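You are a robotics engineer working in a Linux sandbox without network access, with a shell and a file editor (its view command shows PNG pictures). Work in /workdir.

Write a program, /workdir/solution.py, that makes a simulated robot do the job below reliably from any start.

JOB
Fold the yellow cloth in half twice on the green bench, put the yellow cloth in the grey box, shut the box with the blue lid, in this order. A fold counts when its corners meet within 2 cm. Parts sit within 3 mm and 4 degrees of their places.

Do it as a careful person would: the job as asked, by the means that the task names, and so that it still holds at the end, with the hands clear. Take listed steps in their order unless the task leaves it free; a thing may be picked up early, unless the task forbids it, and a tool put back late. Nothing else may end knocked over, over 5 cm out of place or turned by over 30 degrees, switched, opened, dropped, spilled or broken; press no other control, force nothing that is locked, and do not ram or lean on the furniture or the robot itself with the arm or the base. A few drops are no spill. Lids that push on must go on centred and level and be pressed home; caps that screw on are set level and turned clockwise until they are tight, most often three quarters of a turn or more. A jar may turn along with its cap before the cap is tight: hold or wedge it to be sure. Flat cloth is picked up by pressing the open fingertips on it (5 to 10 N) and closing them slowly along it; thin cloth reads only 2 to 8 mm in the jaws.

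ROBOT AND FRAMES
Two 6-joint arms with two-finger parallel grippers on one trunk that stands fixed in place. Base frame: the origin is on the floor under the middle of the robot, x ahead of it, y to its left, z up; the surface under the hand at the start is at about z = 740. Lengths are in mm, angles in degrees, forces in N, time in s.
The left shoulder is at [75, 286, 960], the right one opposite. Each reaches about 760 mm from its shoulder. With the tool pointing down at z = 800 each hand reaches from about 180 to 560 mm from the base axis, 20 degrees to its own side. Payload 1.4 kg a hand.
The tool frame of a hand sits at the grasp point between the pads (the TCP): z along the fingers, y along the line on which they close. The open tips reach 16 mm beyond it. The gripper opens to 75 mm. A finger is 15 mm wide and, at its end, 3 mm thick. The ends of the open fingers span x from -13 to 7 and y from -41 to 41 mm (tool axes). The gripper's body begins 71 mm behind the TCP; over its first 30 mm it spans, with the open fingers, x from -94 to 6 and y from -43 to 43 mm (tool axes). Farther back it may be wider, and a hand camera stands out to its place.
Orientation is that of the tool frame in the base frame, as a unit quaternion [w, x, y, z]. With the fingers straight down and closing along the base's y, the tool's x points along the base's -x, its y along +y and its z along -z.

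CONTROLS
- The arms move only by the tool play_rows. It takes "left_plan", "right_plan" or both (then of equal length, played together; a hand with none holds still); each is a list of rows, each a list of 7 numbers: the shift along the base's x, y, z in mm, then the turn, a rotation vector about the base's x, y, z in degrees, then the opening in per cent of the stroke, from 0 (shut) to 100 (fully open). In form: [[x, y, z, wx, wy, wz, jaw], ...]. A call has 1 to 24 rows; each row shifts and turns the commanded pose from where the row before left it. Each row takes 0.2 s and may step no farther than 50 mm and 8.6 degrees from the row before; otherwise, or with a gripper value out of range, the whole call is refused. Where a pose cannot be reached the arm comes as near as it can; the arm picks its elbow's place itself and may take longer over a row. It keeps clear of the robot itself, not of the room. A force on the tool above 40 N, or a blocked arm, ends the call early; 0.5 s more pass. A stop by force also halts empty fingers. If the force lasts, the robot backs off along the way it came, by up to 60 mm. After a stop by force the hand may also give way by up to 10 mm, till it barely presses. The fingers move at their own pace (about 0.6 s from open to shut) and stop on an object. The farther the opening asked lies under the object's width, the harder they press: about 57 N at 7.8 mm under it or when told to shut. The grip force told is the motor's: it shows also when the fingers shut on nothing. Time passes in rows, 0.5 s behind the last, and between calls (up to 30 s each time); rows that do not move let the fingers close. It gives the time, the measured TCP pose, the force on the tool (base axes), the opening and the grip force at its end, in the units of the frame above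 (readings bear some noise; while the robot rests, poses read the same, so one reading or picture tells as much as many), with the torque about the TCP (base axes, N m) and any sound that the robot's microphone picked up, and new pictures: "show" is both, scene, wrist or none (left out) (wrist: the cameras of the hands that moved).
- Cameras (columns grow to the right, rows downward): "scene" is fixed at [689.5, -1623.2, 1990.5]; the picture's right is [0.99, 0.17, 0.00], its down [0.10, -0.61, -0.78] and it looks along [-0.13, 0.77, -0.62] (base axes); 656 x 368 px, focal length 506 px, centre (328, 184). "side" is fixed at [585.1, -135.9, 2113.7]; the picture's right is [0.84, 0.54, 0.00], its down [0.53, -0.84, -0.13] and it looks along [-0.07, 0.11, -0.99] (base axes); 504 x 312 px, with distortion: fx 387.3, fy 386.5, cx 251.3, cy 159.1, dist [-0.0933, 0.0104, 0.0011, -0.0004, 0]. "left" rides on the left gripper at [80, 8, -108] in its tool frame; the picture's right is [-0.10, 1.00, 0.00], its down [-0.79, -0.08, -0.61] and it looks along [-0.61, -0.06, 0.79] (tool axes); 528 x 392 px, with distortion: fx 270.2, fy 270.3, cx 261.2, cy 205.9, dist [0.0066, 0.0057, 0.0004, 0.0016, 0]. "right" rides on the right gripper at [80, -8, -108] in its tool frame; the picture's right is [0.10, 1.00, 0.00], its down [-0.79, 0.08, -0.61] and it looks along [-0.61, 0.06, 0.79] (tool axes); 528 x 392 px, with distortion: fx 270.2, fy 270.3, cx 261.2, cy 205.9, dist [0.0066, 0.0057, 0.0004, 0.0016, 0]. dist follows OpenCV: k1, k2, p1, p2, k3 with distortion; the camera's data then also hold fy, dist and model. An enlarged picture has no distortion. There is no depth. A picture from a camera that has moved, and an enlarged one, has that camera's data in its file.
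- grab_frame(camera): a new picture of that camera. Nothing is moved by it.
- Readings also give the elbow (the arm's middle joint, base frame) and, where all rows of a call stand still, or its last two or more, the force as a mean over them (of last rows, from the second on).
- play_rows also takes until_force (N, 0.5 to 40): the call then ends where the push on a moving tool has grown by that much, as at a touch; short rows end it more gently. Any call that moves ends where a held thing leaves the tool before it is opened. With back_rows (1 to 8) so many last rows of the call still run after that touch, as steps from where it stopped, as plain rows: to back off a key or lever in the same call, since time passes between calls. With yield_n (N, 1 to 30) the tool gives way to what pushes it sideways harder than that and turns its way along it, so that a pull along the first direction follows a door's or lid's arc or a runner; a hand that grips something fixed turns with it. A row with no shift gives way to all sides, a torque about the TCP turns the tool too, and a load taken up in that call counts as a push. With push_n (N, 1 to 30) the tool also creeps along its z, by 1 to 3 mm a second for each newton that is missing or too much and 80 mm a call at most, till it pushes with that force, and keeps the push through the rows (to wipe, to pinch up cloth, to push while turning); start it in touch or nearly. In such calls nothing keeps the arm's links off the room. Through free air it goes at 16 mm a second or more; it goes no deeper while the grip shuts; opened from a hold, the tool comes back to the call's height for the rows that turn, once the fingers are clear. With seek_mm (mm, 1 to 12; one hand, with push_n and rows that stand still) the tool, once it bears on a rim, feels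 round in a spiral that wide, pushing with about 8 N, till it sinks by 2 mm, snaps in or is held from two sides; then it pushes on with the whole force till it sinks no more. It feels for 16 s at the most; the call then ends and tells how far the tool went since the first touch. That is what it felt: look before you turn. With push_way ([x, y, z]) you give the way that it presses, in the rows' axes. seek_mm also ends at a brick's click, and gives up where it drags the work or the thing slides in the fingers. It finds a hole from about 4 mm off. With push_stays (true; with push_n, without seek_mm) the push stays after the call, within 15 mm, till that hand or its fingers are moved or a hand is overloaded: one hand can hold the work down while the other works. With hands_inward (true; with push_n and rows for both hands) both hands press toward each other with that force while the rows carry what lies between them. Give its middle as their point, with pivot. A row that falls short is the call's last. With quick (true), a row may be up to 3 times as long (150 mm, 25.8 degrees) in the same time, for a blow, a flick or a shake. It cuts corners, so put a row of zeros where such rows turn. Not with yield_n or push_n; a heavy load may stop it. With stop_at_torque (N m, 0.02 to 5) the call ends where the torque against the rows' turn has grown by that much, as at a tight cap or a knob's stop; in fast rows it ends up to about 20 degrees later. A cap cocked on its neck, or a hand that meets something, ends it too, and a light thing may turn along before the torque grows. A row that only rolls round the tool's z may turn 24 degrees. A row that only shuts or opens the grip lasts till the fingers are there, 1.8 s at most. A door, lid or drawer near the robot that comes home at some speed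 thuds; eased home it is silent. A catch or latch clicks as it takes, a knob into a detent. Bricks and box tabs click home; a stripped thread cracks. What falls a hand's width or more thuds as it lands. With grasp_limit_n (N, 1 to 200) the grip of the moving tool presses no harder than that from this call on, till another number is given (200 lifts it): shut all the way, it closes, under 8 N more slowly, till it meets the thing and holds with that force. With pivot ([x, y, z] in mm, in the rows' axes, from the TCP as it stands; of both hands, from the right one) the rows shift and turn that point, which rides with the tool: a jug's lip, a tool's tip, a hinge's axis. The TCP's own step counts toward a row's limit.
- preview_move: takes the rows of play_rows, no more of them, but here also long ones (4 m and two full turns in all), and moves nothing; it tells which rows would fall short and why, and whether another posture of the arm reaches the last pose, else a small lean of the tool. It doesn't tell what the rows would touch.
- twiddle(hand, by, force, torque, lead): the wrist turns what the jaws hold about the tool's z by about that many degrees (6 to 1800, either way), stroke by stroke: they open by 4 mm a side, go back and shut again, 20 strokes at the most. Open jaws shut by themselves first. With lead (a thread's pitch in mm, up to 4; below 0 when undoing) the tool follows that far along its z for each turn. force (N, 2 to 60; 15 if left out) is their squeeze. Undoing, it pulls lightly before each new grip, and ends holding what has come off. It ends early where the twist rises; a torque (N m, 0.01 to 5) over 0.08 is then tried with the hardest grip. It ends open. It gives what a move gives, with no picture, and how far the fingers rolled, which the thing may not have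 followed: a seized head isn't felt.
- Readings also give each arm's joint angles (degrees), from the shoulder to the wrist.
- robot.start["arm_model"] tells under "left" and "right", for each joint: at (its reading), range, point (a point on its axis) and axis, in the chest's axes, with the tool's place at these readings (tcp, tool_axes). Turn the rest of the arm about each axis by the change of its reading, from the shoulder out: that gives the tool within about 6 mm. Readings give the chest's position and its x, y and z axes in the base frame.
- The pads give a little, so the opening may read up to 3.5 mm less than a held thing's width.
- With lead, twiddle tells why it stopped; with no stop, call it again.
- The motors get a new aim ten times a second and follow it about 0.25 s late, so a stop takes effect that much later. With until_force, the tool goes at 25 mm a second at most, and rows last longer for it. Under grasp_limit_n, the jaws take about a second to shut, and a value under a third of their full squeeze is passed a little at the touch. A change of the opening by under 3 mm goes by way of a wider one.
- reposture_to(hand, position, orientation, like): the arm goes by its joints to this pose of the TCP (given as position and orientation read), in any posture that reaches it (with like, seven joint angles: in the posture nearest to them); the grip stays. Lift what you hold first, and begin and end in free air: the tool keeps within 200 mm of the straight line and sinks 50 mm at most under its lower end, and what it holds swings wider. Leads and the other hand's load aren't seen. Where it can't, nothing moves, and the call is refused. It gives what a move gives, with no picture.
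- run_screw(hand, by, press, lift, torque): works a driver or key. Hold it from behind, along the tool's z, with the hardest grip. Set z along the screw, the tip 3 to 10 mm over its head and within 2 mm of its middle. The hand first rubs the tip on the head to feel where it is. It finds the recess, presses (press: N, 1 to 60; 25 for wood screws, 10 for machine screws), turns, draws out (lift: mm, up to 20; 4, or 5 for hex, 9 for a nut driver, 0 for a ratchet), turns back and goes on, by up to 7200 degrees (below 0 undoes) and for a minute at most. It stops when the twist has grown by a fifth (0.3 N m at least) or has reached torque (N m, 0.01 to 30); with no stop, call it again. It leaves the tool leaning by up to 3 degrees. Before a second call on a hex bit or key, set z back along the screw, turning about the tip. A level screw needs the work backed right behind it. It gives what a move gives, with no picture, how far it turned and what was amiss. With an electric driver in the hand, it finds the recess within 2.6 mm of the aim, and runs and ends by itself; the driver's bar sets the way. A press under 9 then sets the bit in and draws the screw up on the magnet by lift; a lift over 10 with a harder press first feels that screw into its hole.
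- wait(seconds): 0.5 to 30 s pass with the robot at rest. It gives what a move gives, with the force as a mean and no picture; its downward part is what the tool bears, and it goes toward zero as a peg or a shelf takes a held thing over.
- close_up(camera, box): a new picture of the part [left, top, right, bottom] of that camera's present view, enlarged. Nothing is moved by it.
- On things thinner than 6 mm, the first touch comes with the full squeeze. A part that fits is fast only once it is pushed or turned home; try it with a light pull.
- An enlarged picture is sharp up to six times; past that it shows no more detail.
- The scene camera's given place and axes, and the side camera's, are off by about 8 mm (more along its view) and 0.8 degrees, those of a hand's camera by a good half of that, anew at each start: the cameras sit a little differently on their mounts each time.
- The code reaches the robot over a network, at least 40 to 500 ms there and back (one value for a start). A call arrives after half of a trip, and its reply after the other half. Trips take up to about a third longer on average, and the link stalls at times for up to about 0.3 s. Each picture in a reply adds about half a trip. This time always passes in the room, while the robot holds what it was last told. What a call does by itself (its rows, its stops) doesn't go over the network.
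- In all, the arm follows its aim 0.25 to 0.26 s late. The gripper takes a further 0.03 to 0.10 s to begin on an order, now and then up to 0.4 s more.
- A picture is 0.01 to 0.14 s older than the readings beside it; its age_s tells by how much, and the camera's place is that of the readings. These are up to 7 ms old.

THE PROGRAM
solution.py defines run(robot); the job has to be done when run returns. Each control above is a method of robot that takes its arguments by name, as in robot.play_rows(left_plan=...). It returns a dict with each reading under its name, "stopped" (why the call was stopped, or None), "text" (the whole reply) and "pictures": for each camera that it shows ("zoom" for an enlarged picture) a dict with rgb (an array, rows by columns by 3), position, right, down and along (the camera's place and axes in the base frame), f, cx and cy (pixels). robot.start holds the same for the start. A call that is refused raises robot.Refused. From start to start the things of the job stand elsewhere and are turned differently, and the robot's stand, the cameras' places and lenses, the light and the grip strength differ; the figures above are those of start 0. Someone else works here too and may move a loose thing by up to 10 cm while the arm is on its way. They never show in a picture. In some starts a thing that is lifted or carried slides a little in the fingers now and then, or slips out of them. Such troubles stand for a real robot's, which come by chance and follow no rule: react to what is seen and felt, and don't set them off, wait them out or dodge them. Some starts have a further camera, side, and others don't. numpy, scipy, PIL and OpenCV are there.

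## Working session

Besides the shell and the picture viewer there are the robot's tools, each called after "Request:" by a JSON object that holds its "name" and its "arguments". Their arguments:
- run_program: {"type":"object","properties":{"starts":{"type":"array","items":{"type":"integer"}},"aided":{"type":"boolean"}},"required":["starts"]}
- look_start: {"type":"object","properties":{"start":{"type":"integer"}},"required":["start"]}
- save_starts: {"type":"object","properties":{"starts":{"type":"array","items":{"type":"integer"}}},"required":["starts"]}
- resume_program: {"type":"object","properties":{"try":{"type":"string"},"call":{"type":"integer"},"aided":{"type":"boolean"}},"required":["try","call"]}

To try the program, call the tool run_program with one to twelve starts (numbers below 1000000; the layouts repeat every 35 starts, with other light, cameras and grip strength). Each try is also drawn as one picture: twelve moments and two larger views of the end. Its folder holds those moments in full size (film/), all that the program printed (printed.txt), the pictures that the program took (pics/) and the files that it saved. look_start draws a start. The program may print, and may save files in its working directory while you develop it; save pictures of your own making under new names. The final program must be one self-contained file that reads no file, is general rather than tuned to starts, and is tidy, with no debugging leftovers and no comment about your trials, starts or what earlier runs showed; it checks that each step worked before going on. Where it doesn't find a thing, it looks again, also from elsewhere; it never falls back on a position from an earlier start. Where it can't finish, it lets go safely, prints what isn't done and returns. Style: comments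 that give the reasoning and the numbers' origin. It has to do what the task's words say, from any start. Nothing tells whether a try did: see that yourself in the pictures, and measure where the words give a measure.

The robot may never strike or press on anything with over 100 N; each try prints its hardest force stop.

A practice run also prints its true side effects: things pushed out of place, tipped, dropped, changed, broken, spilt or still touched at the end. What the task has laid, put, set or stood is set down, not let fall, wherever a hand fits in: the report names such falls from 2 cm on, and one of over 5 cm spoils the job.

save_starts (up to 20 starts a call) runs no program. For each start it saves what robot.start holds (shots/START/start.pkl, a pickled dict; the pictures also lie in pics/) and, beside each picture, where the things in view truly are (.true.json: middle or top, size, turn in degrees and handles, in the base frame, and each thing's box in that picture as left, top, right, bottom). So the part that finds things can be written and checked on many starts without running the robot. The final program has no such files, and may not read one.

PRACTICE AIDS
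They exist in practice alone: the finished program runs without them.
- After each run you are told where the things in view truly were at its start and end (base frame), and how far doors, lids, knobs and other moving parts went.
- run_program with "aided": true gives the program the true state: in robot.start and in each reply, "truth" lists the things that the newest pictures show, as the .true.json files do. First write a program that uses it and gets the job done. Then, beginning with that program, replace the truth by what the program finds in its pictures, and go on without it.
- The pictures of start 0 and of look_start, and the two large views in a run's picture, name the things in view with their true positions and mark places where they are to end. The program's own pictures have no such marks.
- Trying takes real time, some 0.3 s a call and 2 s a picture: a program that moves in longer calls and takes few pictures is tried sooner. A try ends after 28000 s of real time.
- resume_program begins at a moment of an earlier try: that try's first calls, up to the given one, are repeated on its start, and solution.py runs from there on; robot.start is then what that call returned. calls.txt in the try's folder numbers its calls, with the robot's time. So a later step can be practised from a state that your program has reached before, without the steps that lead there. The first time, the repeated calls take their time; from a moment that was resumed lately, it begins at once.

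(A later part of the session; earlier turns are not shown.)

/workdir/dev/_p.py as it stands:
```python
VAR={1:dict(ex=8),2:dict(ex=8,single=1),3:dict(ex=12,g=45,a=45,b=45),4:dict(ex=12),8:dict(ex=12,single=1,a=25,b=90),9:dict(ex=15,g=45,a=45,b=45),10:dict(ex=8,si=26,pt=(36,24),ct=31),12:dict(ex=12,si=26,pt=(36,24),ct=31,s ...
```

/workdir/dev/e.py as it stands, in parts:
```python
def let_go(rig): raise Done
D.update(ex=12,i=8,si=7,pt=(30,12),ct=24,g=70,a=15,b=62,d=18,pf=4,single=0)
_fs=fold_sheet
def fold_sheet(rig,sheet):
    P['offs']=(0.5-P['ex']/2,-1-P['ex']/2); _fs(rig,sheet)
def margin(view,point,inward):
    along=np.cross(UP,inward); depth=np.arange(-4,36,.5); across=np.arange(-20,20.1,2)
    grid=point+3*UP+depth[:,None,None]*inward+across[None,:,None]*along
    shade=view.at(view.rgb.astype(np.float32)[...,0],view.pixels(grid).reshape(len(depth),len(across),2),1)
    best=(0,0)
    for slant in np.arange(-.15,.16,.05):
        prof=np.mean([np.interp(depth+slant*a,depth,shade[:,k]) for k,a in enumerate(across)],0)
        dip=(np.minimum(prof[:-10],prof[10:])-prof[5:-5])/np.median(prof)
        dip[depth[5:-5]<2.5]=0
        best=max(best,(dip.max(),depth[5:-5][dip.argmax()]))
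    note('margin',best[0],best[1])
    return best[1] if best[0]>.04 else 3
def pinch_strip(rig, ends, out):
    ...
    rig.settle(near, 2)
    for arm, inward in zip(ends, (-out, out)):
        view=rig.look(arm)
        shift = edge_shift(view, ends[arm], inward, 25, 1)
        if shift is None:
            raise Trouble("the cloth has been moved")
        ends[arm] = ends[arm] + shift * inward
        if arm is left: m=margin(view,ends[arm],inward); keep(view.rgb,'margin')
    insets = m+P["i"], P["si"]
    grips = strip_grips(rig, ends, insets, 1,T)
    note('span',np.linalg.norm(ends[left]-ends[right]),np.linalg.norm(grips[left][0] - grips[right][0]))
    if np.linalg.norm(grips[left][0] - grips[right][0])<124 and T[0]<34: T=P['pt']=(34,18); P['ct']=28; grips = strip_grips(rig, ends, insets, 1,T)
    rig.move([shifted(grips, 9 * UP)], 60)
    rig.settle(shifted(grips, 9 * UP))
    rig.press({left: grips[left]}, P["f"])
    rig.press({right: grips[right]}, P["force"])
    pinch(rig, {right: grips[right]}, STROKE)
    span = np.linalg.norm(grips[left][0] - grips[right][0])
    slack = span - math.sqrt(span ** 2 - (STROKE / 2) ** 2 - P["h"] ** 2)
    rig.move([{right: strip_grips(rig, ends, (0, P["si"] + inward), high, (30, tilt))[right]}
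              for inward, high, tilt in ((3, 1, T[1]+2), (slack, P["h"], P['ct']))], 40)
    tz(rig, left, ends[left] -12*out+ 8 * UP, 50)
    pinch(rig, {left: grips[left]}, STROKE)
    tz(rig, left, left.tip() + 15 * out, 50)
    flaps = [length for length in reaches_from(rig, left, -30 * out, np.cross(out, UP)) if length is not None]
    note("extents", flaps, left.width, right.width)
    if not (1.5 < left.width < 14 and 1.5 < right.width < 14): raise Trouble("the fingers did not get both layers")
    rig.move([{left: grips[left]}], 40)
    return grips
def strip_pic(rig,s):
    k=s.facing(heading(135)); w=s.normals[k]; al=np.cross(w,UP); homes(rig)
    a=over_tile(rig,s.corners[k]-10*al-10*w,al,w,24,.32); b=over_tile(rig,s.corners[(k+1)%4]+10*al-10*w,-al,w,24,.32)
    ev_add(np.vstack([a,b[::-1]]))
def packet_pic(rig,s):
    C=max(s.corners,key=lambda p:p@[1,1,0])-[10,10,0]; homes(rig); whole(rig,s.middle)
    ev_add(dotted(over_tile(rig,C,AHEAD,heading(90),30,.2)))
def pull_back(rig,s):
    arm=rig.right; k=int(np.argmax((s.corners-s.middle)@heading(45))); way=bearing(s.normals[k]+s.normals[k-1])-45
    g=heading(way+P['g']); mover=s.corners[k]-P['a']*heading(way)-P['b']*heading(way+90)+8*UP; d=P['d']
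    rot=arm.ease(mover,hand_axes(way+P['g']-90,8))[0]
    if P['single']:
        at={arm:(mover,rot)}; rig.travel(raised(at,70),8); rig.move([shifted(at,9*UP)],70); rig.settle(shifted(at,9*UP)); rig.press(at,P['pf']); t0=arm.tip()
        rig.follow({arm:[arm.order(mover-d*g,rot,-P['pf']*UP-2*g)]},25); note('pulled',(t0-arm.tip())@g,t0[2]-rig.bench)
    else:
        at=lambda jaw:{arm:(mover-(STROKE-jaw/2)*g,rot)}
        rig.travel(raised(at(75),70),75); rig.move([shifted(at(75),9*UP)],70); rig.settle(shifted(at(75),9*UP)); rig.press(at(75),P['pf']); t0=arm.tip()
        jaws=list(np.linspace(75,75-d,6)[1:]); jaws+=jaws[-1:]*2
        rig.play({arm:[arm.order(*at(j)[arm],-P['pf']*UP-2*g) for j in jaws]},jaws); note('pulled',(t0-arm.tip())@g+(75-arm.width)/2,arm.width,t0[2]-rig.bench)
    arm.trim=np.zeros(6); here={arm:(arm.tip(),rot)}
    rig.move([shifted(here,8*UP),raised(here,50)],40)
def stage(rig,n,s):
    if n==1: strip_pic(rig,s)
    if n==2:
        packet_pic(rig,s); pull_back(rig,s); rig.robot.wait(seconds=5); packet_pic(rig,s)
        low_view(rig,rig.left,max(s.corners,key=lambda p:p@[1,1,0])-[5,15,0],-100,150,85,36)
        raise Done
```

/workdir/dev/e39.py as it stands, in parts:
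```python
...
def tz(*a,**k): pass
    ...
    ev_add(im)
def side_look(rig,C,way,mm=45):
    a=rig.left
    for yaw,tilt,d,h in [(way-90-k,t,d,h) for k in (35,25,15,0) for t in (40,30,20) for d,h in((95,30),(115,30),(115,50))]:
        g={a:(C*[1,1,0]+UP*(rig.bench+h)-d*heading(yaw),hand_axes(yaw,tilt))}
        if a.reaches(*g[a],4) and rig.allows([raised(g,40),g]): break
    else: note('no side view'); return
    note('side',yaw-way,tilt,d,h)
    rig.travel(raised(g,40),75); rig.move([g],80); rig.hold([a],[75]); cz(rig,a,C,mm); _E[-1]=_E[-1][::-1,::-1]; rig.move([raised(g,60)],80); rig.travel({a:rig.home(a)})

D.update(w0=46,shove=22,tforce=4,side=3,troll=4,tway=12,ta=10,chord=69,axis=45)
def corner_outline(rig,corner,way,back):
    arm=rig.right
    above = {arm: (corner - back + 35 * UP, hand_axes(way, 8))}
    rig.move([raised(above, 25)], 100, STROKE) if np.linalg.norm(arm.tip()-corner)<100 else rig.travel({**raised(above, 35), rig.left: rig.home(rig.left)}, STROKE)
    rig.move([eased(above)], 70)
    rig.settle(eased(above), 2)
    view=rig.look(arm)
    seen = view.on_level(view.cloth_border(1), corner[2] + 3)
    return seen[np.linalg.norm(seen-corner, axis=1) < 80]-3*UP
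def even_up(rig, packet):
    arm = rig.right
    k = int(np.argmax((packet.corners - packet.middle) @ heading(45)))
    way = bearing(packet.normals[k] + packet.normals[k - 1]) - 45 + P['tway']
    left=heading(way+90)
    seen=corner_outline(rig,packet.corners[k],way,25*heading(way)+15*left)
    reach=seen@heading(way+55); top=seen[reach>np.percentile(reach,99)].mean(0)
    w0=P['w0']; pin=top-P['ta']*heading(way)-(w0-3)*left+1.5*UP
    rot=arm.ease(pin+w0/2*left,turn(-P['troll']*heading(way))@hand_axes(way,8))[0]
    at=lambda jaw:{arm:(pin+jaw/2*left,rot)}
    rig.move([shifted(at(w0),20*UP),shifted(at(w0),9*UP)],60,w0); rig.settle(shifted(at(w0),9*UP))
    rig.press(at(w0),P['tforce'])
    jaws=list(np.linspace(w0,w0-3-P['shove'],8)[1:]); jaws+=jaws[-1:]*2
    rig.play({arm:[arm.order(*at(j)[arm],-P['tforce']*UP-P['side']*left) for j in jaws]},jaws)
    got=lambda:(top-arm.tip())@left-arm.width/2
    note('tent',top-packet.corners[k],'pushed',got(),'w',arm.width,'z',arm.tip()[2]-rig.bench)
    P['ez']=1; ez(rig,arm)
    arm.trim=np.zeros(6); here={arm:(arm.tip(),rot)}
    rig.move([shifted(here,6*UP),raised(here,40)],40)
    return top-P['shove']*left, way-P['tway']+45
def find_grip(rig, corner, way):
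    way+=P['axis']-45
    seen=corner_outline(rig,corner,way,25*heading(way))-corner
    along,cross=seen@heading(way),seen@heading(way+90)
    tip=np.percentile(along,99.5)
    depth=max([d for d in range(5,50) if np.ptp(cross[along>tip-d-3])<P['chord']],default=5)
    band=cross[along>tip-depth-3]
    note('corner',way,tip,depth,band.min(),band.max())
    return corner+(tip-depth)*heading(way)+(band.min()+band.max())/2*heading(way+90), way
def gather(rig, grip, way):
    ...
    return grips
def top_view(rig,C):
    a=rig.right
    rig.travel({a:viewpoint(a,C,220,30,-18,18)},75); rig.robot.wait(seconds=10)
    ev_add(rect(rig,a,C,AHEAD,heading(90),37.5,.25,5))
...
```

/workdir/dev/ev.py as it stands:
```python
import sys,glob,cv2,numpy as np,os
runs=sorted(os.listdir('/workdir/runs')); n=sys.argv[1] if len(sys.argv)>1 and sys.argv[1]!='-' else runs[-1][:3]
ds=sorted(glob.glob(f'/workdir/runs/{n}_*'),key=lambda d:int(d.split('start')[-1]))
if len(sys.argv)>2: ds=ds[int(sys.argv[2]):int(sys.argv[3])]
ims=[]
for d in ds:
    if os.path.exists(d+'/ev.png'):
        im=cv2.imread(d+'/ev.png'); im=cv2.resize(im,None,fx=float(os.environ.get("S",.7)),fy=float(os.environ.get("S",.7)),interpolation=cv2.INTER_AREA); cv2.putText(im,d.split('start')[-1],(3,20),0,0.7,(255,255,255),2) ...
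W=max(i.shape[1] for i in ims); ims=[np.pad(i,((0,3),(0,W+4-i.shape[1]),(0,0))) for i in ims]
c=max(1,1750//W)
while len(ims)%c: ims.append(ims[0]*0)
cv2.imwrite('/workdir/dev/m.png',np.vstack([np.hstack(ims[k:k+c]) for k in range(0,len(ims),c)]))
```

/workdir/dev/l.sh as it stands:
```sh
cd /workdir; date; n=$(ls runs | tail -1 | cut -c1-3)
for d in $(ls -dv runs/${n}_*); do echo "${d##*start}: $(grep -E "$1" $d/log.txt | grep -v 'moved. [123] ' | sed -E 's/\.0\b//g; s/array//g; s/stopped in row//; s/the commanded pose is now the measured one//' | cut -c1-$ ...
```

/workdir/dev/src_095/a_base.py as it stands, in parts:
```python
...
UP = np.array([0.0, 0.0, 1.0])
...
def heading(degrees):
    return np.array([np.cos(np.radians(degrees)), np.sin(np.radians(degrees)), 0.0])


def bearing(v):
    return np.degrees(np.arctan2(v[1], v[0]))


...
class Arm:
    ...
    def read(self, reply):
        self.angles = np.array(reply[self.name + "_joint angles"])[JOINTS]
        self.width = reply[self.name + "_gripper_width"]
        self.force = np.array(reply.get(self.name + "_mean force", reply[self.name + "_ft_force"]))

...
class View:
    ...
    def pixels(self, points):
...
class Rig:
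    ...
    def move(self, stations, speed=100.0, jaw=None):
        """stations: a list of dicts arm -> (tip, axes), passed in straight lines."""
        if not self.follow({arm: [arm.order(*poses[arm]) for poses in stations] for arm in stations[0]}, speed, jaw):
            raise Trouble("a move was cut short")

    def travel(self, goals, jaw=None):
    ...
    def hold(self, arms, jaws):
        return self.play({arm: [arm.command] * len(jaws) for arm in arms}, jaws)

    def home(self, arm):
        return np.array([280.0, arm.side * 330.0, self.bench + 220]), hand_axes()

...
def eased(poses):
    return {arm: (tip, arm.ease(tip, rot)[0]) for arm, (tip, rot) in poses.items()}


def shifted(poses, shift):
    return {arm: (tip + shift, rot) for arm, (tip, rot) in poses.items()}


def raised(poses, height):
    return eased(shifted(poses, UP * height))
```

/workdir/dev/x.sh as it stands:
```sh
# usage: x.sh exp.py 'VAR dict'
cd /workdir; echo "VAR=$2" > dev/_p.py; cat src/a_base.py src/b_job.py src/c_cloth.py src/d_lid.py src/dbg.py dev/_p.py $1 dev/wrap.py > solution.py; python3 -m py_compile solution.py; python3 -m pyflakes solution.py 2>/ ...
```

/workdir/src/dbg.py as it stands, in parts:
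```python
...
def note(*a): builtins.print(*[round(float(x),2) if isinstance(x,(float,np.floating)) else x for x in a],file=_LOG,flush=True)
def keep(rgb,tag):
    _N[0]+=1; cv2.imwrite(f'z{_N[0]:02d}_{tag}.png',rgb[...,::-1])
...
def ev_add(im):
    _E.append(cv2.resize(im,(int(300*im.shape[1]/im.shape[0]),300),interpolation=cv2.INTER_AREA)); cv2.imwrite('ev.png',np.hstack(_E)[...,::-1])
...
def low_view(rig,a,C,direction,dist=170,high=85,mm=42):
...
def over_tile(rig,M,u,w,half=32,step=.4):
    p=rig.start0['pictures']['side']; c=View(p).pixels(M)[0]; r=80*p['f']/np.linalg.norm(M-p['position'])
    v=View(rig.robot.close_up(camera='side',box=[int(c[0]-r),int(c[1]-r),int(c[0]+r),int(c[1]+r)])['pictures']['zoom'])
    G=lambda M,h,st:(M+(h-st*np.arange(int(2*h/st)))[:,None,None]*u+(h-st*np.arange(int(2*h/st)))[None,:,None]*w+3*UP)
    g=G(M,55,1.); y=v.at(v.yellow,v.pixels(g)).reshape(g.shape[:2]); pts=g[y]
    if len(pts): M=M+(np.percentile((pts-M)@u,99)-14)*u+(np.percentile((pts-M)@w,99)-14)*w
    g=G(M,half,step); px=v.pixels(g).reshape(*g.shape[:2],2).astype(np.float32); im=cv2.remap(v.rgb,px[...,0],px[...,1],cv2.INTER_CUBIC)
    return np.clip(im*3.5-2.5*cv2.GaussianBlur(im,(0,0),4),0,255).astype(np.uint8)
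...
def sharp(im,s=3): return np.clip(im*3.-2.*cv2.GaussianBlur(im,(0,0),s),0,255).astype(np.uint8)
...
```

View /workdir/dev/m.png

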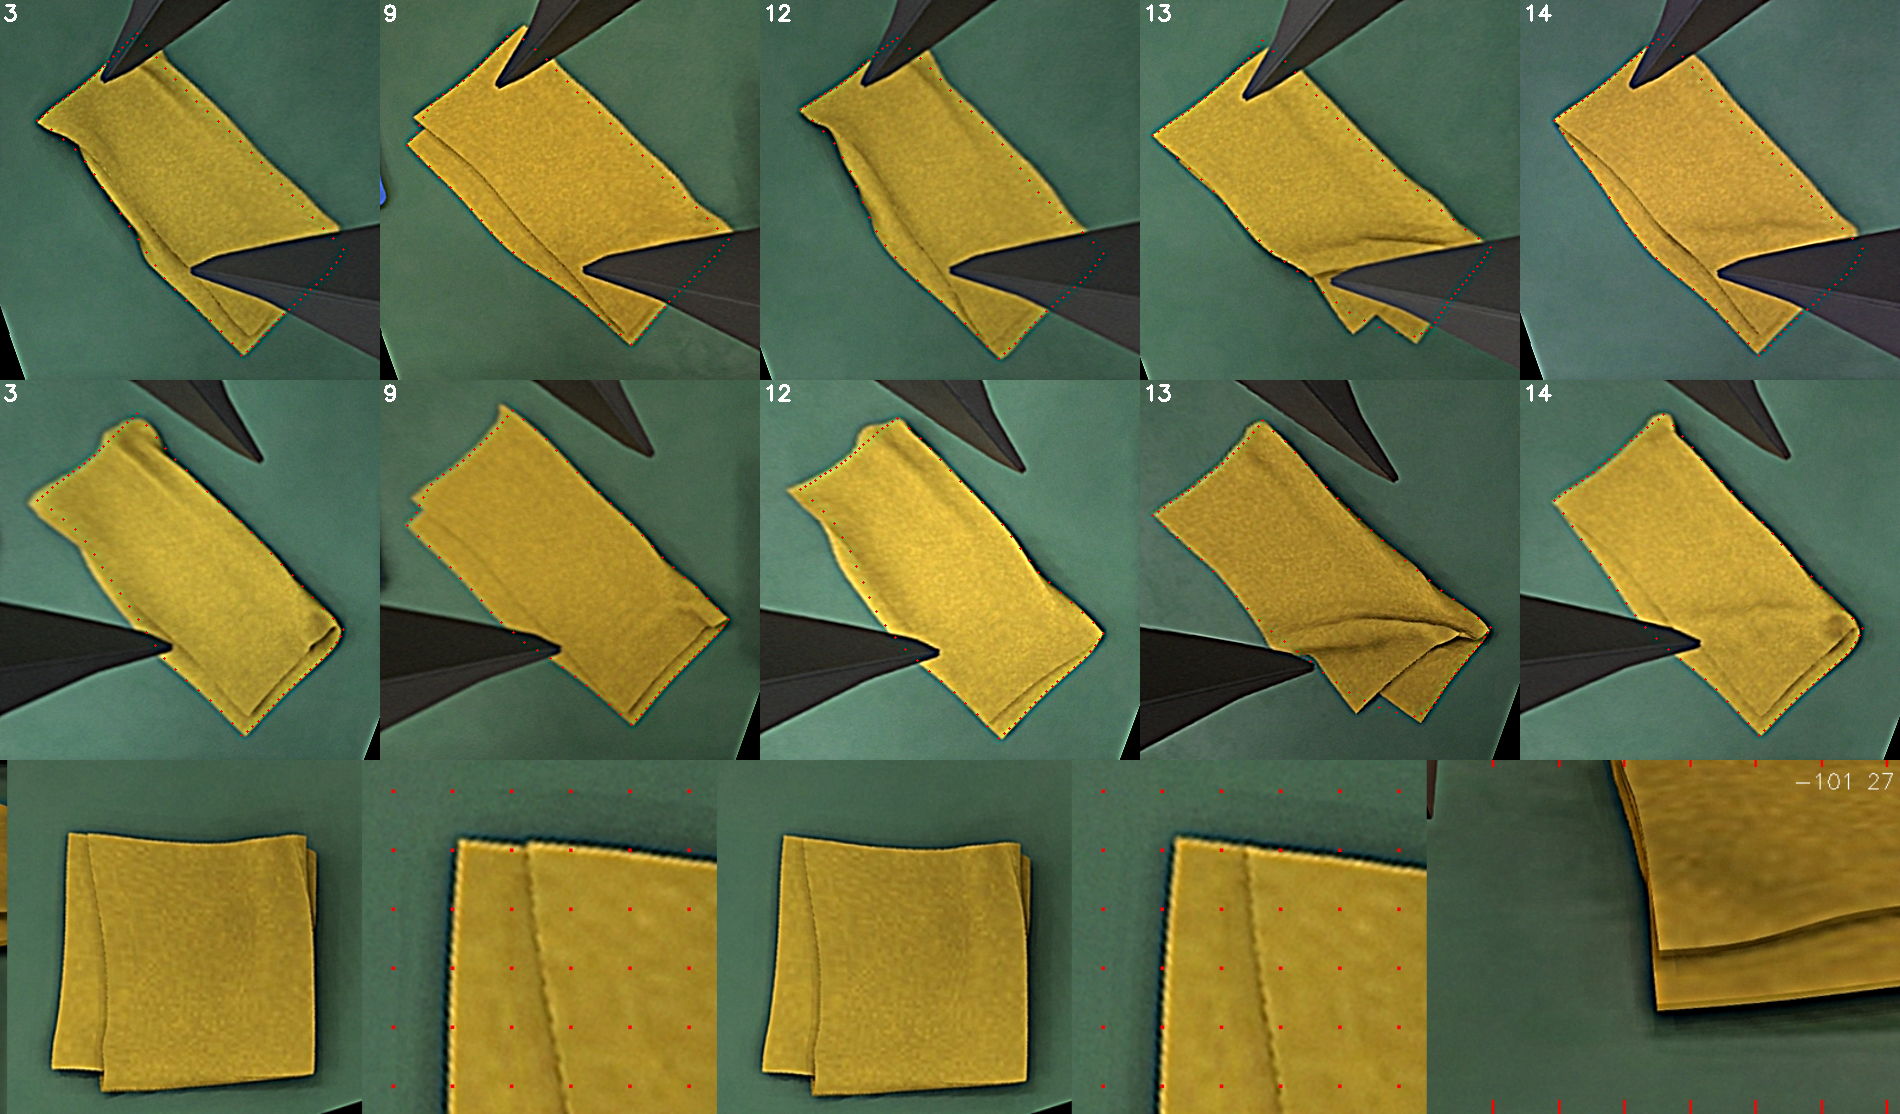

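```bash
cd /workdir; diff dev/src_089/c_cloth.py dev/src_090/c_cloth.py | grep '^>' | cut -c1-220; python3 - <<'E'
import cv2,numpy as np,glob
rows=[]
for s in (2,4,9,10):
    fs=sorted(glob.glob(f'/workdir/runs/090_start{s}/z*inspect*'))
    ims=[cv2.resize(np.clip(cv2.imread(f)[30:410,30:410]*3.-2.*cv2.GaussianBlur(cv2.imread(f)[30:410,30:410],(0,0),3),0,255).astype(np.uint8),(300,300)) for f in fs[:2]]
    e=cv2.imread(f'/workdir/runs/090_start{s}/ev.png'); r=np.hstack(ims+[e[:,:860],e[:,-460:]]); cv2.putText(r,str(s),(3,20),0,.7,(255,255,255),2); rows.append(r)
cv2.imwrite('/workdir/dev/m.png',np.vstack(rows))
E
```

```text
>     way, across, drop, drag = -heading(angle), heading(angle + 90), (rig.size - 38) / 2, P["drag1"]
>         poses = pair(rig, end - back * way + high * UP + aside * across, angle, span, (10, 10), lean)
>     for angle in (-40, -45, -50):
>         way, across = -heading(angle), heading(angle + 90)
>                 grips = pair(rig, site + UP, angle + 90, size / 2 - 15, (P["near"], P["far"]))
>         path = [eased(poses) for poses in path + [shifted(path[-1], -30 * heading(angle) - 10 * UP)]]
>     path = relays1(rig, site, final, span, path)  #D
>     way, jaws = -heading(final), [5, 10, 16, 24, 30]
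>         poses = pair(rig, end + [back, aside, high], P["twist"] * (high > 50), span - P["slack"], (26, 26), lean)
> def strip_ends(strip):
>     """The middles of the strip's spine (left hand) and of its open edge (right hand), and the way to the left."""
>     near = strip.facing(heading(135))
>     across = unit(strip.normals[near] - strip.normals[near - 2])
>     return [centre + across * ((strip.on_edge(k % 4) - centre) @ across) for k in (near, near + 2)], across
> def strip_grips(rig, ends, insets, high, tilts=None):
>     across = unit(ends[0] - ends[1])
>     a, b = ends[0] - insets[0] * across, ends[1] + insets[1] * across
>     return eased(pair(rig, (a + b) / 2 + high * UP + P["along"] * np.cross(across, UP), bearing(across) - 90 + P["skew"], (a - b) @ across, tilts or (P["near"], P["far"])))
> def pinch_strip(rig, ends, across):
>     left, right = rig.arms
>     near = strip_grips(rig, ends, (-4, -6), 26)
>     for k, arm in enumerate(rig.arms):
>         inward = -arm.side * across
>         shift = edge_shift(rig.look(arm), ends[k], inward, 40, 1)
>         ends[k] = ends[k] + shift * inward
>     grips = strip_grips(rig, ends, (P["si"], P["i"]), 1)
>     rig.press({right: grips[right]}, P["f"])
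>     rig.press({left: grips[left]}, P["force"])
>     span = np.linalg.norm(grips[left][0] - grips[right][0])
>     slack = span - math.sqrt(span ** 2 - (STROKE / 2) ** 2 - P["h"] ** 2)
>     rig.move([{left: strip_grips(rig, ends, (P["si"] + inward, P["i"]), high, (P["near"] + more, P["far"]))[left]}
>               for inward, high, more in ((3, 1, 2), (slack, P["h"], 6))], 40)
>     rig.hold([right], jaw_steps(STROKE))
>     tz(rig, right, right.tip(), 50); note("span", span, np.linalg.norm(ends[0] - ends[1]))  #D
>     right.trim = np.zeros(6)
>     flaps = [length for length in reaches_from(rig, right, 20 * across, np.cross(across, UP)) if length is not None]
>     if not (2.6 < right.width < 14 and 2.1 < left.width < 14 and max(flaps, default=0) < rig.size / 2 - P["short"]):
>     rig.move([{right: grips[right]}], 40)
>     ends, across = strip_ends(strip)
>     a, b = (tip for tip, _ in pinch_strip(rig, ends, across).values())
>     middle, angle, span = (a + b) / 2, bearing(across) - 90, np.linalg.norm(a - b)
>     carry(rig, [pair(rig, middle + high * UP, angle, span, tilts) for high, tilts in ((30, (32, 22)), (60, (26, 26)), (100, (26, 26)), (top, (26, 26)))], 70)
>     carry(rig, [pair(rig, start + t * (over - start) + 25 * math.sin(math.pi * t) ** 0.5 * UP, (1 - t) * angle, span, (26, 26), t * 22)
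>     k = int(np.argmax((packet.corners - packet.middle) @ heading(-45)))
```

View /workdir/dev/m.png

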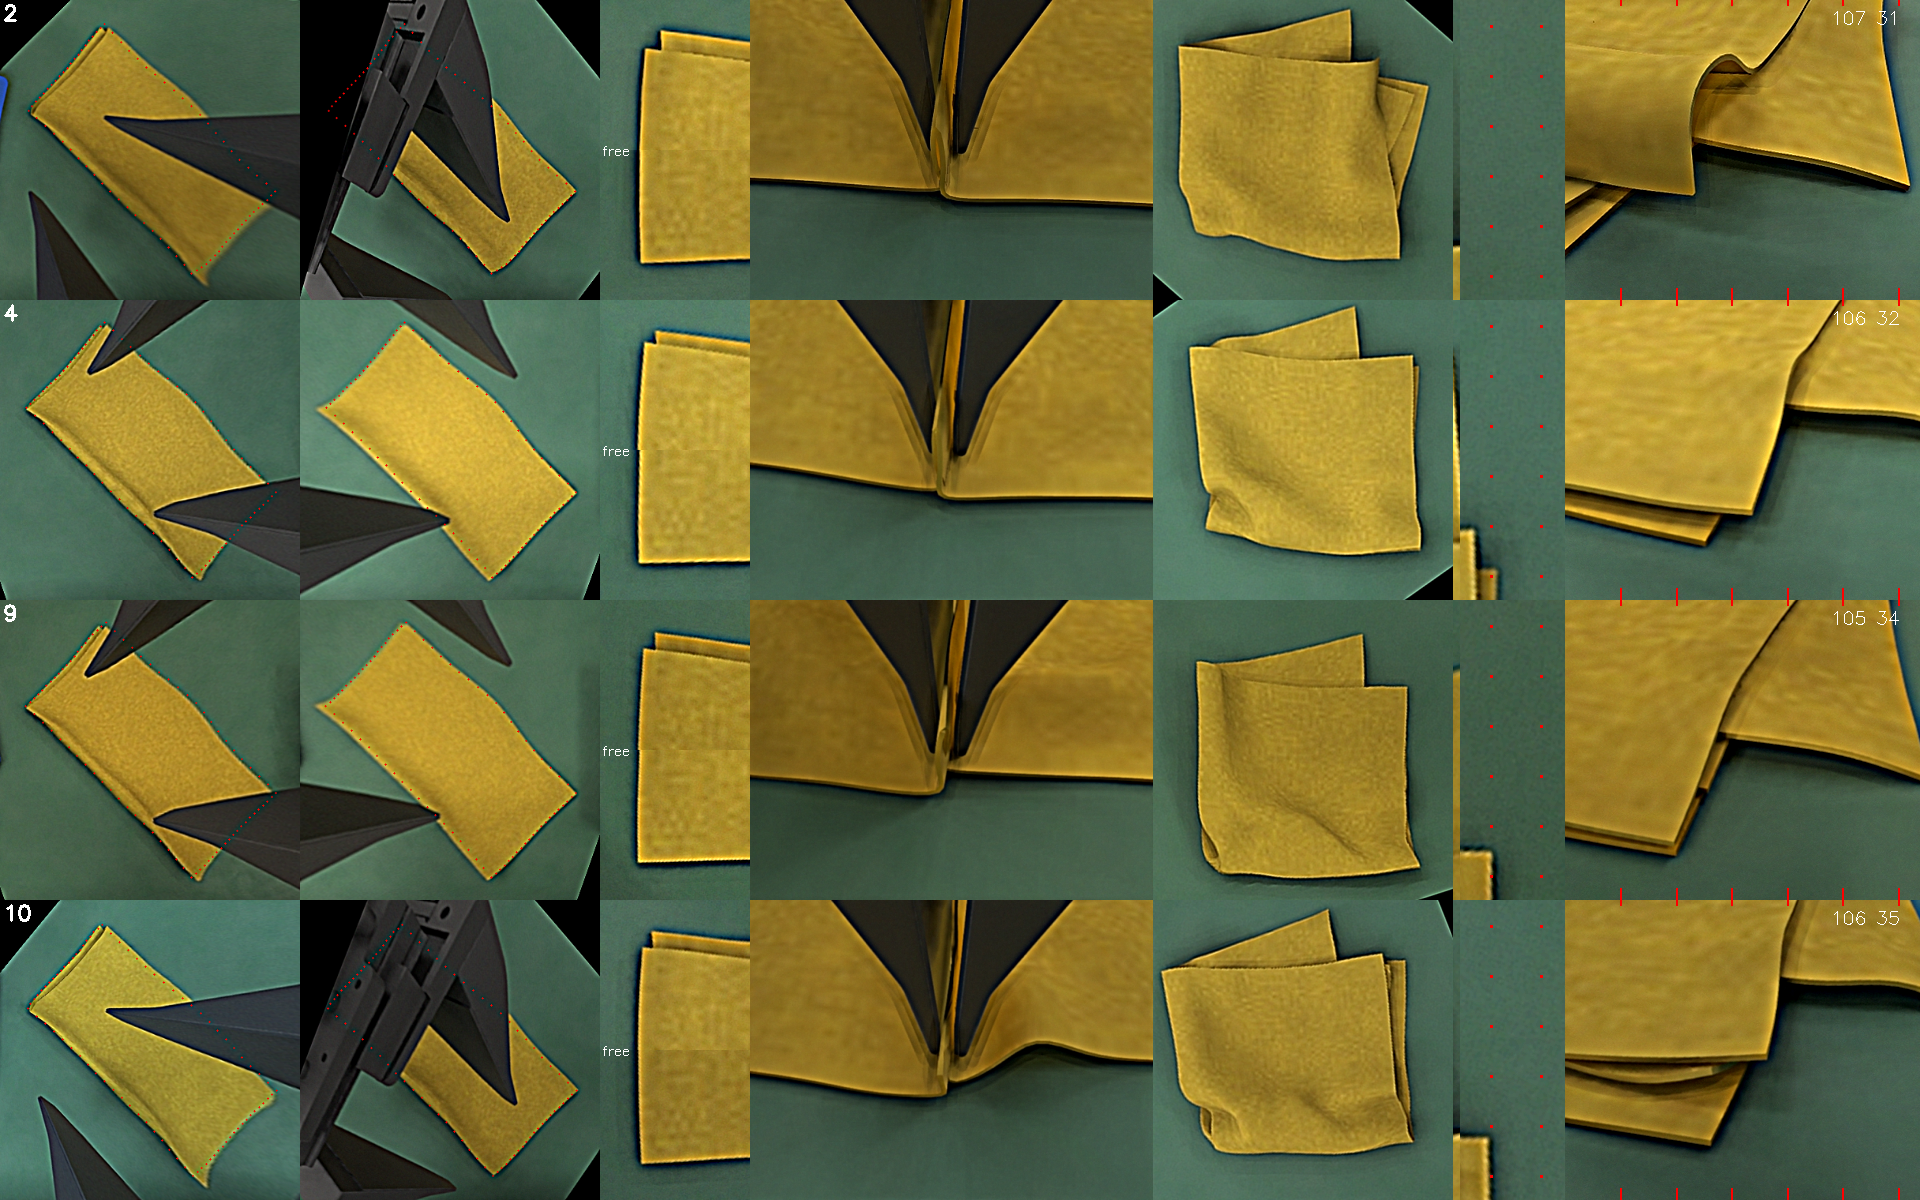

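```bash
cd /workdir; python3 - <<'E'
s=open('dev/e.py').read()
s=s[:s.index('def pull_back')]
s=s.replace('''_fs=fold_sheet
def fold_sheet(rig,sheet):
    P['offs']=(0.5-P['ex']/2,-1-P['ex']/2); _fs(rig,sheet)
''','').replace("pt=(30,12),ct=24","pt=(34,18),ct=28,chord=69,axis=45,gforce=6").replace("np.arange(-4,36,.5)","np.arange(-4,44,.5)").replace("else 3\n","else 26\n")
s=s.replace('''    insets = m+P["i"], P["si"]''','''    insets = min(m+P["i"],np.linalg.norm(ends[left]-ends[right])-P['si']-103), P["si"]''')
s=s.replace("    tz(rig, left, ends[left] -12*out+ 8 * UP, 50)\n","")
s=s.replace('''    a=over_tile(rig,s.corners[k]-10*al-10*w,al,w,24,.32); b=over_tile(rig,s.corners[(k+1)%4]+10*al-10*w,-al,w,24,.32)
    ev_add(np.vstack([a,b[::-1]]))''','''    p=rig.start0['pictures']['side']; M=s.middle; c=View(p).pixels(M)[0]; r=175*p['f']/np.linalg.norm(M-p['position'])
    v=View(rig.robot.close_up(camera='side',box=[int(c[0]-r),int(c[1]-r),int(c[0]+r),int(c[1]+r)])['pictures']['zoom'])
    g=M+(175-.5*np.arange(700))[:,None,None]*al+(100-.5*np.arange(400))[None,:,None]*w+3*UP
    px=v.pixels(g).reshape(700,400,2).astype(np.float32); im=sharp(cv2.remap(v.rgb,px[...,0],px[...,1],cv2.INTER_CUBIC),4); keep(im,'strip'); ev_add(im)''')
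e=open('dev/e39.py').read()
s+=e[e.index('def side_look'):e.index('D.update(w0')]+e[e.index('def corner_outline'):e.index('def even_up')]+e[e.index('def find_grip'):e.index('def top_view')]
s+='''def stage(rig,n,s):
    if n==1: strip_pic(rig,s)
    if n==2:
        packet_pic(rig,s); a=rig.right
        k=int(np.argmax((s.corners-s.middle)@heading(45))); grip,way=find_grip(rig,s.corners[k],bearing(s.normals[k]+s.normals[k-1]))
        grips=gather(rig,grip,way)
        rig.move([eased(shifted(grips,60*UP-18*heading(45)))],60); side_look(rig,grip+45*UP,45); note('gather lifted',a.width)
        grips=eased(shifted(grips,4*UP+10*heading(45))); rig.move([shifted(grips,12*UP-8*heading(45)),grips],50)
        rig.hold([a], [8, 14, 20, 26, 26]); rig.move([raised(grips, 40), raised(grips, 80)], 60)
        C=grips[a][0]*[1,1,0]+UP*rig.bench+22*heading(way)
        top_view(rig,C-5*heading(45)); rig.travel({a:rig.home(a)})
        low_view(rig,rig.left,C,-110,150,75,32)
        raise Done
'''
open('dev/e.py','w').write(s)
E
bash dev/x.sh dev/e.py "(lambda N:{**{k:dict(offs=(-19,-1)) for k in (1,2,3)},**{k:dict(offs=(-19,-1),**N) for k in (4,8,9)},**{k:dict(offs=(.5,-20)) for k in (10,12,13)},**{k:dict(offs=(.5,-20),**N) for k in (14,22,23)}})(dict(toes=(0,0),sa=0,sb=0,slope1=0))"
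```

```text
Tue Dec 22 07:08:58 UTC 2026
```

Request:
{"name": "run_program", "arguments": {"starts": [1,2,3,4,8,9,10,12,13,14,22,23], "aided": true}}

```text
start 1: the program ran to its end; ended at 198 s after 111 calls; force stops 0; side effects: none; picture: runs/097_start1/film.png
truly, at the start (base frame, mm): yellow cloth middle [479.0, -72.0, 741.0]; green bench top [599.0, -50.0, 740.0], turned -90.0 degrees; box top [450.0, -370.0, 744.0], turned -90.0 degrees; blue lid middle [436.0, 246.0, 758.0], turned 1.0 degrees; grey box middle [450.0, -370.0, 762.0], turned -90.0 degrees
truly, at the end (base frame, mm): yellow cloth middle [456.0, -27.0, 745.0]; green bench top [599.0, -50.0, 740.0], turned -90.0 degrees; box top [450.0, -370.0, 744.0], turned -90.0 degrees; blue lid middle [436.0, 246.0, 758.0], turned 1.0 degrees; grey box middle [450.0, -370.0, 762.0], turned -90.0 degrees

start 2: the program ran to its end; ended at 180 s after 115 calls; force stops 0; side effects: none; picture: runs/097_start2/film.png
truly, at the start (base frame, mm): yellow cloth middle [447.0, -26.0, 741.0]; green bench top [549.0, -50.0, 740.0], turned -90.0 degrees; box top [400.0, -370.0, 744.0], turned -90.0 degrees; blue lid middle [412.0, 326.0, 758.0], turned -103.0 degrees; grey box middle [400.0, -370.0, 762.0], turned -90.0 degrees
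truly, at the end (base frame, mm): yellow cloth middle [467.0, -28.0, 751.0]; green bench top [549.0, -50.0, 740.0], turned -90.0 degrees; box top [400.0, -370.0, 744.0], turned -90.0 degrees; blue lid middle [412.0, 326.0, 758.0], turned -103.0 degrees; grey box middle [400.0, -370.0, 762.0], turned -90.0 degrees

start 3: the program ran to its end; ended at 206 s after 116 calls; force stops 0; side effects: none; picture: runs/097_start3/film.png
truly, at the start (base frame, mm): yellow cloth middle [392.0, 21.0, 741.0]; green bench top [549.0, 0.0, 740.0], turned -90.0 degrees; box top [400.0, -320.0, 744.0], turned -90.0 degrees; blue lid middle [432.0, 356.0, 758.0], turned 54.0 degrees; grey box middle [400.0, -320.0, 762.0], turned -90.0 degrees
truly, at the end (base frame, mm): yellow cloth middle [459.0, 23.0, 749.0]; green bench top [549.0, 0.0, 740.0], turned -90.0 degrees; box top [400.0, -320.0, 744.0], turned -90.0 degrees; blue lid middle [432.0, 356.0, 758.0], turned 54.0 degrees; grey box middle [400.0, -320.0, 762.0], turned -90.0 degrees

start 4: the program ran to its end; ended at 186 s after 109 calls; force stops 0; side effects: none; picture: runs/097_start4/film.png
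truly, at the start (base frame, mm): yellow cloth middle [375.0, 2.0, 741.0]; green bench top [549.0, 0.0, 740.0], turned -90.0 degrees; box top [400.0, -320.0, 744.0], turned -90.0 degrees; blue lid middle [519.0, 420.0, 758.0], turned 106.0 degrees; grey box middle [400.0, -320.0, 762.0], turned -90.0 degrees
truly, at the end (base frame, mm): yellow cloth middle [464.0, 8.0, 748.0]; green bench top [549.0, 0.0, 740.0], turned -90.0 degrees; box top [400.0, -320.0, 744.0], turned -90.0 degrees; blue lid middle [519.0, 420.0, 758.0], turned 106.0 degrees; grey box middle [400.0, -320.0, 762.0], turned -90.0 degrees

start 8: the program ran to its end; ended at 77 s after 56 calls; force stops 0; side effects: none; picture: runs/097_start8/film.png
truly, at the start (base frame, mm): yellow cloth middle [514.0, -42.0, 741.0]; green bench top [649.0, -50.0, 740.0], turned -90.0 degrees; box top [500.0, -370.0, 744.0], turned -90.0 degrees; blue lid middle [570.0, 317.0, 758.0], turned 94.0 degrees; grey box middle [500.0, -370.0, 762.0], turned -90.0 degrees
truly, at the end (base frame, mm): yellow cloth middle [451.0, 18.0, 743.0]; green bench top [649.0, -50.0, 740.0], turned -90.0 degrees; box top [500.0, -370.0, 744.0], turned -90.0 degrees; blue lid middle [570.0, 317.0, 758.0], turned 94.0 degrees; grey box middle [500.0, -370.0, 762.0], turned -90.0 degrees
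fold: the cloth has been moved

start 9: the program ran to its end; ended at 199 s after 113 calls; force stops 0; side effects: none; picture: runs/097_start9/film.png
truly, at the start (base frame, mm): yellow cloth middle [396.0, -46.0, 741.0]; green bench top [549.0, 0.0, 740.0], turned -90.0 degrees; box top [400.0, -320.0, 744.0], turned -90.0 degrees; blue lid middle [459.0, 301.0, 758.0], turned -161.0 degrees; grey box middle [400.0, -320.0, 762.0], turned -90.0 degrees
truly, at the end (base frame, mm): yellow cloth middle [461.0, -12.0, 750.0]; green bench top [549.0, 0.0, 740.0], turned -90.0 degrees; box top [400.0, -320.0, 744.0], turned -90.0 degrees; blue lid middle [459.0, 301.0, 758.0], turned -161.0 degrees; grey box middle [400.0, -320.0, 762.0], turned -90.0 degrees

start 10: the program ran to its end; ended at 218 s after 116 calls; force stops 0; side effects: none; picture: runs/097_start10/film.png
truly, at the start (base frame, mm): yellow cloth middle [380.0, -56.0, 741.0]; green bench top [549.0, -50.0, 740.0], turned -90.0 degrees; box top [400.0, -370.0, 744.0], turned -90.0 degrees; blue lid middle [454.0, 301.0, 758.0], turned 178.0 degrees; grey box middle [400.0, -370.0, 762.0], turned -90.0 degrees
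truly, at the end (base frame, mm): yellow cloth middle [456.0, -14.0, 749.0]; green bench top [549.0, -50.0, 740.0], turned -90.0 degrees; box top [400.0, -370.0, 744.0], turned -90.0 degrees; blue lid middle [454.0, 301.0, 758.0], turned 178.0 degrees; grey box middle [400.0, -370.0, 762.0], turned -90.0 degrees

start 12: the program ran to its end; ended at 202 s after 118 calls; force stops 0; side effects: none; picture: runs/097_start12/film.png
truly, at the start (base frame, mm): yellow cloth middle [458.0, -19.0, 741.0]; green bench top [599.0, 0.0, 740.0], turned -90.0 degrees; box top [450.0, -320.0, 744.0], turned -90.0 degrees; blue lid middle [472.0, 371.0, 758.0], turned 111.0 degrees; grey box middle [450.0, -320.0, 762.0], turned -90.0 degrees
truly, at the end (base frame, mm): yellow cloth middle [448.0, 0.0, 750.0]; green bench top [599.0, 0.0, 740.0], turned -90.0 degrees; box top [450.0, -320.0, 744.0], turned -90.0 degrees; blue lid middle [472.0, 371.0, 758.0], turned 111.0 degrees; grey box middle [450.0, -320.0, 762.0], turned -90.0 degrees

start 13: the program ran to its end; ended at 208 s after 114 calls; force stops 0; side effects: none; picture: runs/097_start13/film.png
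truly, at the start (base frame, mm): yellow cloth middle [426.0, -17.0, 741.0]; green bench top [599.0, 0.0, 740.0], turned -90.0 degrees; box top [450.0, -320.0, 744.0], turned -90.0 degrees; blue lid middle [504.0, 355.0, 758.0], turned 124.0 degrees; grey box middle [450.0, -320.0, 762.0], turned -90.0 degrees
truly, at the end (base frame, mm): yellow cloth middle [463.0, 0.0, 747.0]; green bench top [599.0, 0.0, 740.0], turned -90.0 degrees; box top [450.0, -320.0, 744.0], turned -90.0 degrees; blue lid middle [504.0, 355.0, 758.0], turned 124.0 degrees; grey box middle [450.0, -320.0, 762.0], turned -90.0 degrees

start 14: the program ran to its end; ended at 193 s after 115 calls; force stops 0; side effects: none; picture: runs/097_start14/film.png
truly, at the start (base frame, mm): yellow cloth middle [416.0, -40.0, 741.0]; green bench top [549.0, -50.0, 740.0], turned -90.0 degrees; box top [400.0, -370.0, 744.0], turned -90.0 degrees; blue lid middle [440.0, 389.0, 758.0], turned -97.0 degrees; grey box middle [400.0, -370.0, 762.0], turned -90.0 degrees
truly, at the end (base frame, mm): yellow cloth middle [452.0, -18.0, 750.0]; green bench top [549.0, -50.0, 740.0], turned -90.0 degrees; box top [400.0, -370.0, 744.0], turned -90.0 degrees; blue lid middle [440.0, 389.0, 758.0], turned -97.0 degrees; grey box middle [400.0, -370.0, 762.0], turned -90.0 degrees

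start 22: the program ran to its end; ended at 111 s after 67 calls; force stops 0; side effects: gc cloth is still touched; picture: runs/097_start22/film.png
truly, at the start (base frame, mm): yellow cloth middle [412.0, -37.0, 741.0]; green bench top [549.0, -50.0, 740.0], turned -90.0 degrees; box top [400.0, -370.0, 744.0], turned -90.0 degrees; blue lid middle [371.0, 266.0, 758.0], turned 139.0 degrees; grey box middle [400.0, -370.0, 762.0], turned -90.0 degrees
truly, at the end (base frame, mm): yellow cloth middle [420.0, 13.0, 748.0]; green bench top [549.0, -50.0, 740.0], turned -90.0 degrees; box top [400.0, -370.0, 744.0], turned -90.0 degrees; blue lid middle [371.0, 266.0, 758.0], turned 139.0 degrees; grey box middle [400.0, -370.0, 762.0], turned -90.0 degrees
fold: the fingers did not get both layers

start 23: the program ran to its end; ended at 223 s after 112 calls; force stops 0; side effects: none; picture: runs/097_start23/film.png
truly, at the start (base frame, mm): yellow cloth middle [369.0, -37.0, 741.0]; green bench top [549.0, -50.0, 740.0], turned -90.0 degrees; box top [400.0, -370.0, 744.0], turned -90.0 degrees; blue lid middle [507.0, 324.0, 758.0], turned 144.0 degrees; grey box middle [400.0, -370.0, 762.0], turned -90.0 degrees
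truly, at the end (base frame, mm): yellow cloth middle [456.0, -16.0, 751.0]; green bench top [549.0, -50.0, 740.0], turned -90.0 degrees; box top [400.0, -370.0, 744.0], turned -90.0 degrees; blue lid middle [507.0, 324.0, 758.0], turned 144.0 degrees; grey box middle [400.0, -370.0, 762.0], turned -90.0 degrees
```

```bash
cd /workdir; W=100 bash dev/l.sh 'TROUBLE|^extent|^margin|^span|^stalled|^gather' | cut -c1-420; S=.7 python3 dev/ev.py - 0 12
```

```text
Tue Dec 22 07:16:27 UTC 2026
1: extent [94, 145, 131, 133] [2.1, 2.1]|margin 0.13 21.5|span 146.17 109.67|extents [116, 124] 6.2 3.3|gather 2.4|gather lifted 2.5|
2: extent [117, 134, 131, 131] [7.2, 1.8]|margin 0.07 16|span 143.54 112.54|extents [128, 122] 7.5 2.9|gather 3.1|gather lifted 3.1|
3: extent [92, None, 128, 129] [2.4, 2]|margin 0.13 21|span 144.52 108.52|extents [116, 128] 3.6 7.8|gather 3.5|gather lifted 3.6|
4: extent [93, None, 130, 130] [3.2, 2.2]|margin 0.11 24|span 145.67 106.67|extents [132, 118] 2.9 2.9|gather 2.8|gather lifted 2.8|
8: extent [111, None, 129, None] [1.9, 2.1]|margin 0.1 18.5|TROUBLE fold the cloth has been moved|
9: extent [92, None, None, None] [3.3, 2.3]|margin 0.24 34.5|span 158.96 109.46|extents [132, 124] 8.3 3.1|gather 1.5|gather lifted 1.5|
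10: extent [130, 130, 118, None] [2.2, 1.4]|margin 0.17 18.5|span 141.92 108.42|extents [119, 122] 4 2.9|gather 2.9|gather lifted 2.9|
12: extent [126, 127, 116, None] [2.9, 2.5]|margin 0.12 21|span 143.44 107.44|extents [127, 128] 8 6.5|gather 2|gather lifted 2|
13: extent [127, 127, 114, None] [2.1, 1.6]|margin 0.06 10.5|span 145.63 120.13|extents [123, 123] 4.7 4.7|gather 2.7|gather lifted 2.6|
14: extent [129, 128, 117, None] [2.2, 1.9]|margin 0.13 24.5|span 146.11 106.61|extents [118, 111] 3.8 3|gather 2.4|gather lifted 2.4|
22: extent [128, 129, 116, None] [2.9, 3.6]|margin 0.18 24.5|span 146.84 107.34|extents [129, 112] 3.6 1.3|TROUBLE fold the fingers did not get both layers|
23: extent [128, 128, 114, None] [2.7, 3.3]|margin 0.14 24.5|span 143.9 104.4|extents [119, 111] 3.5 2.9|gather 3.8|gather lifted 3.8|
```

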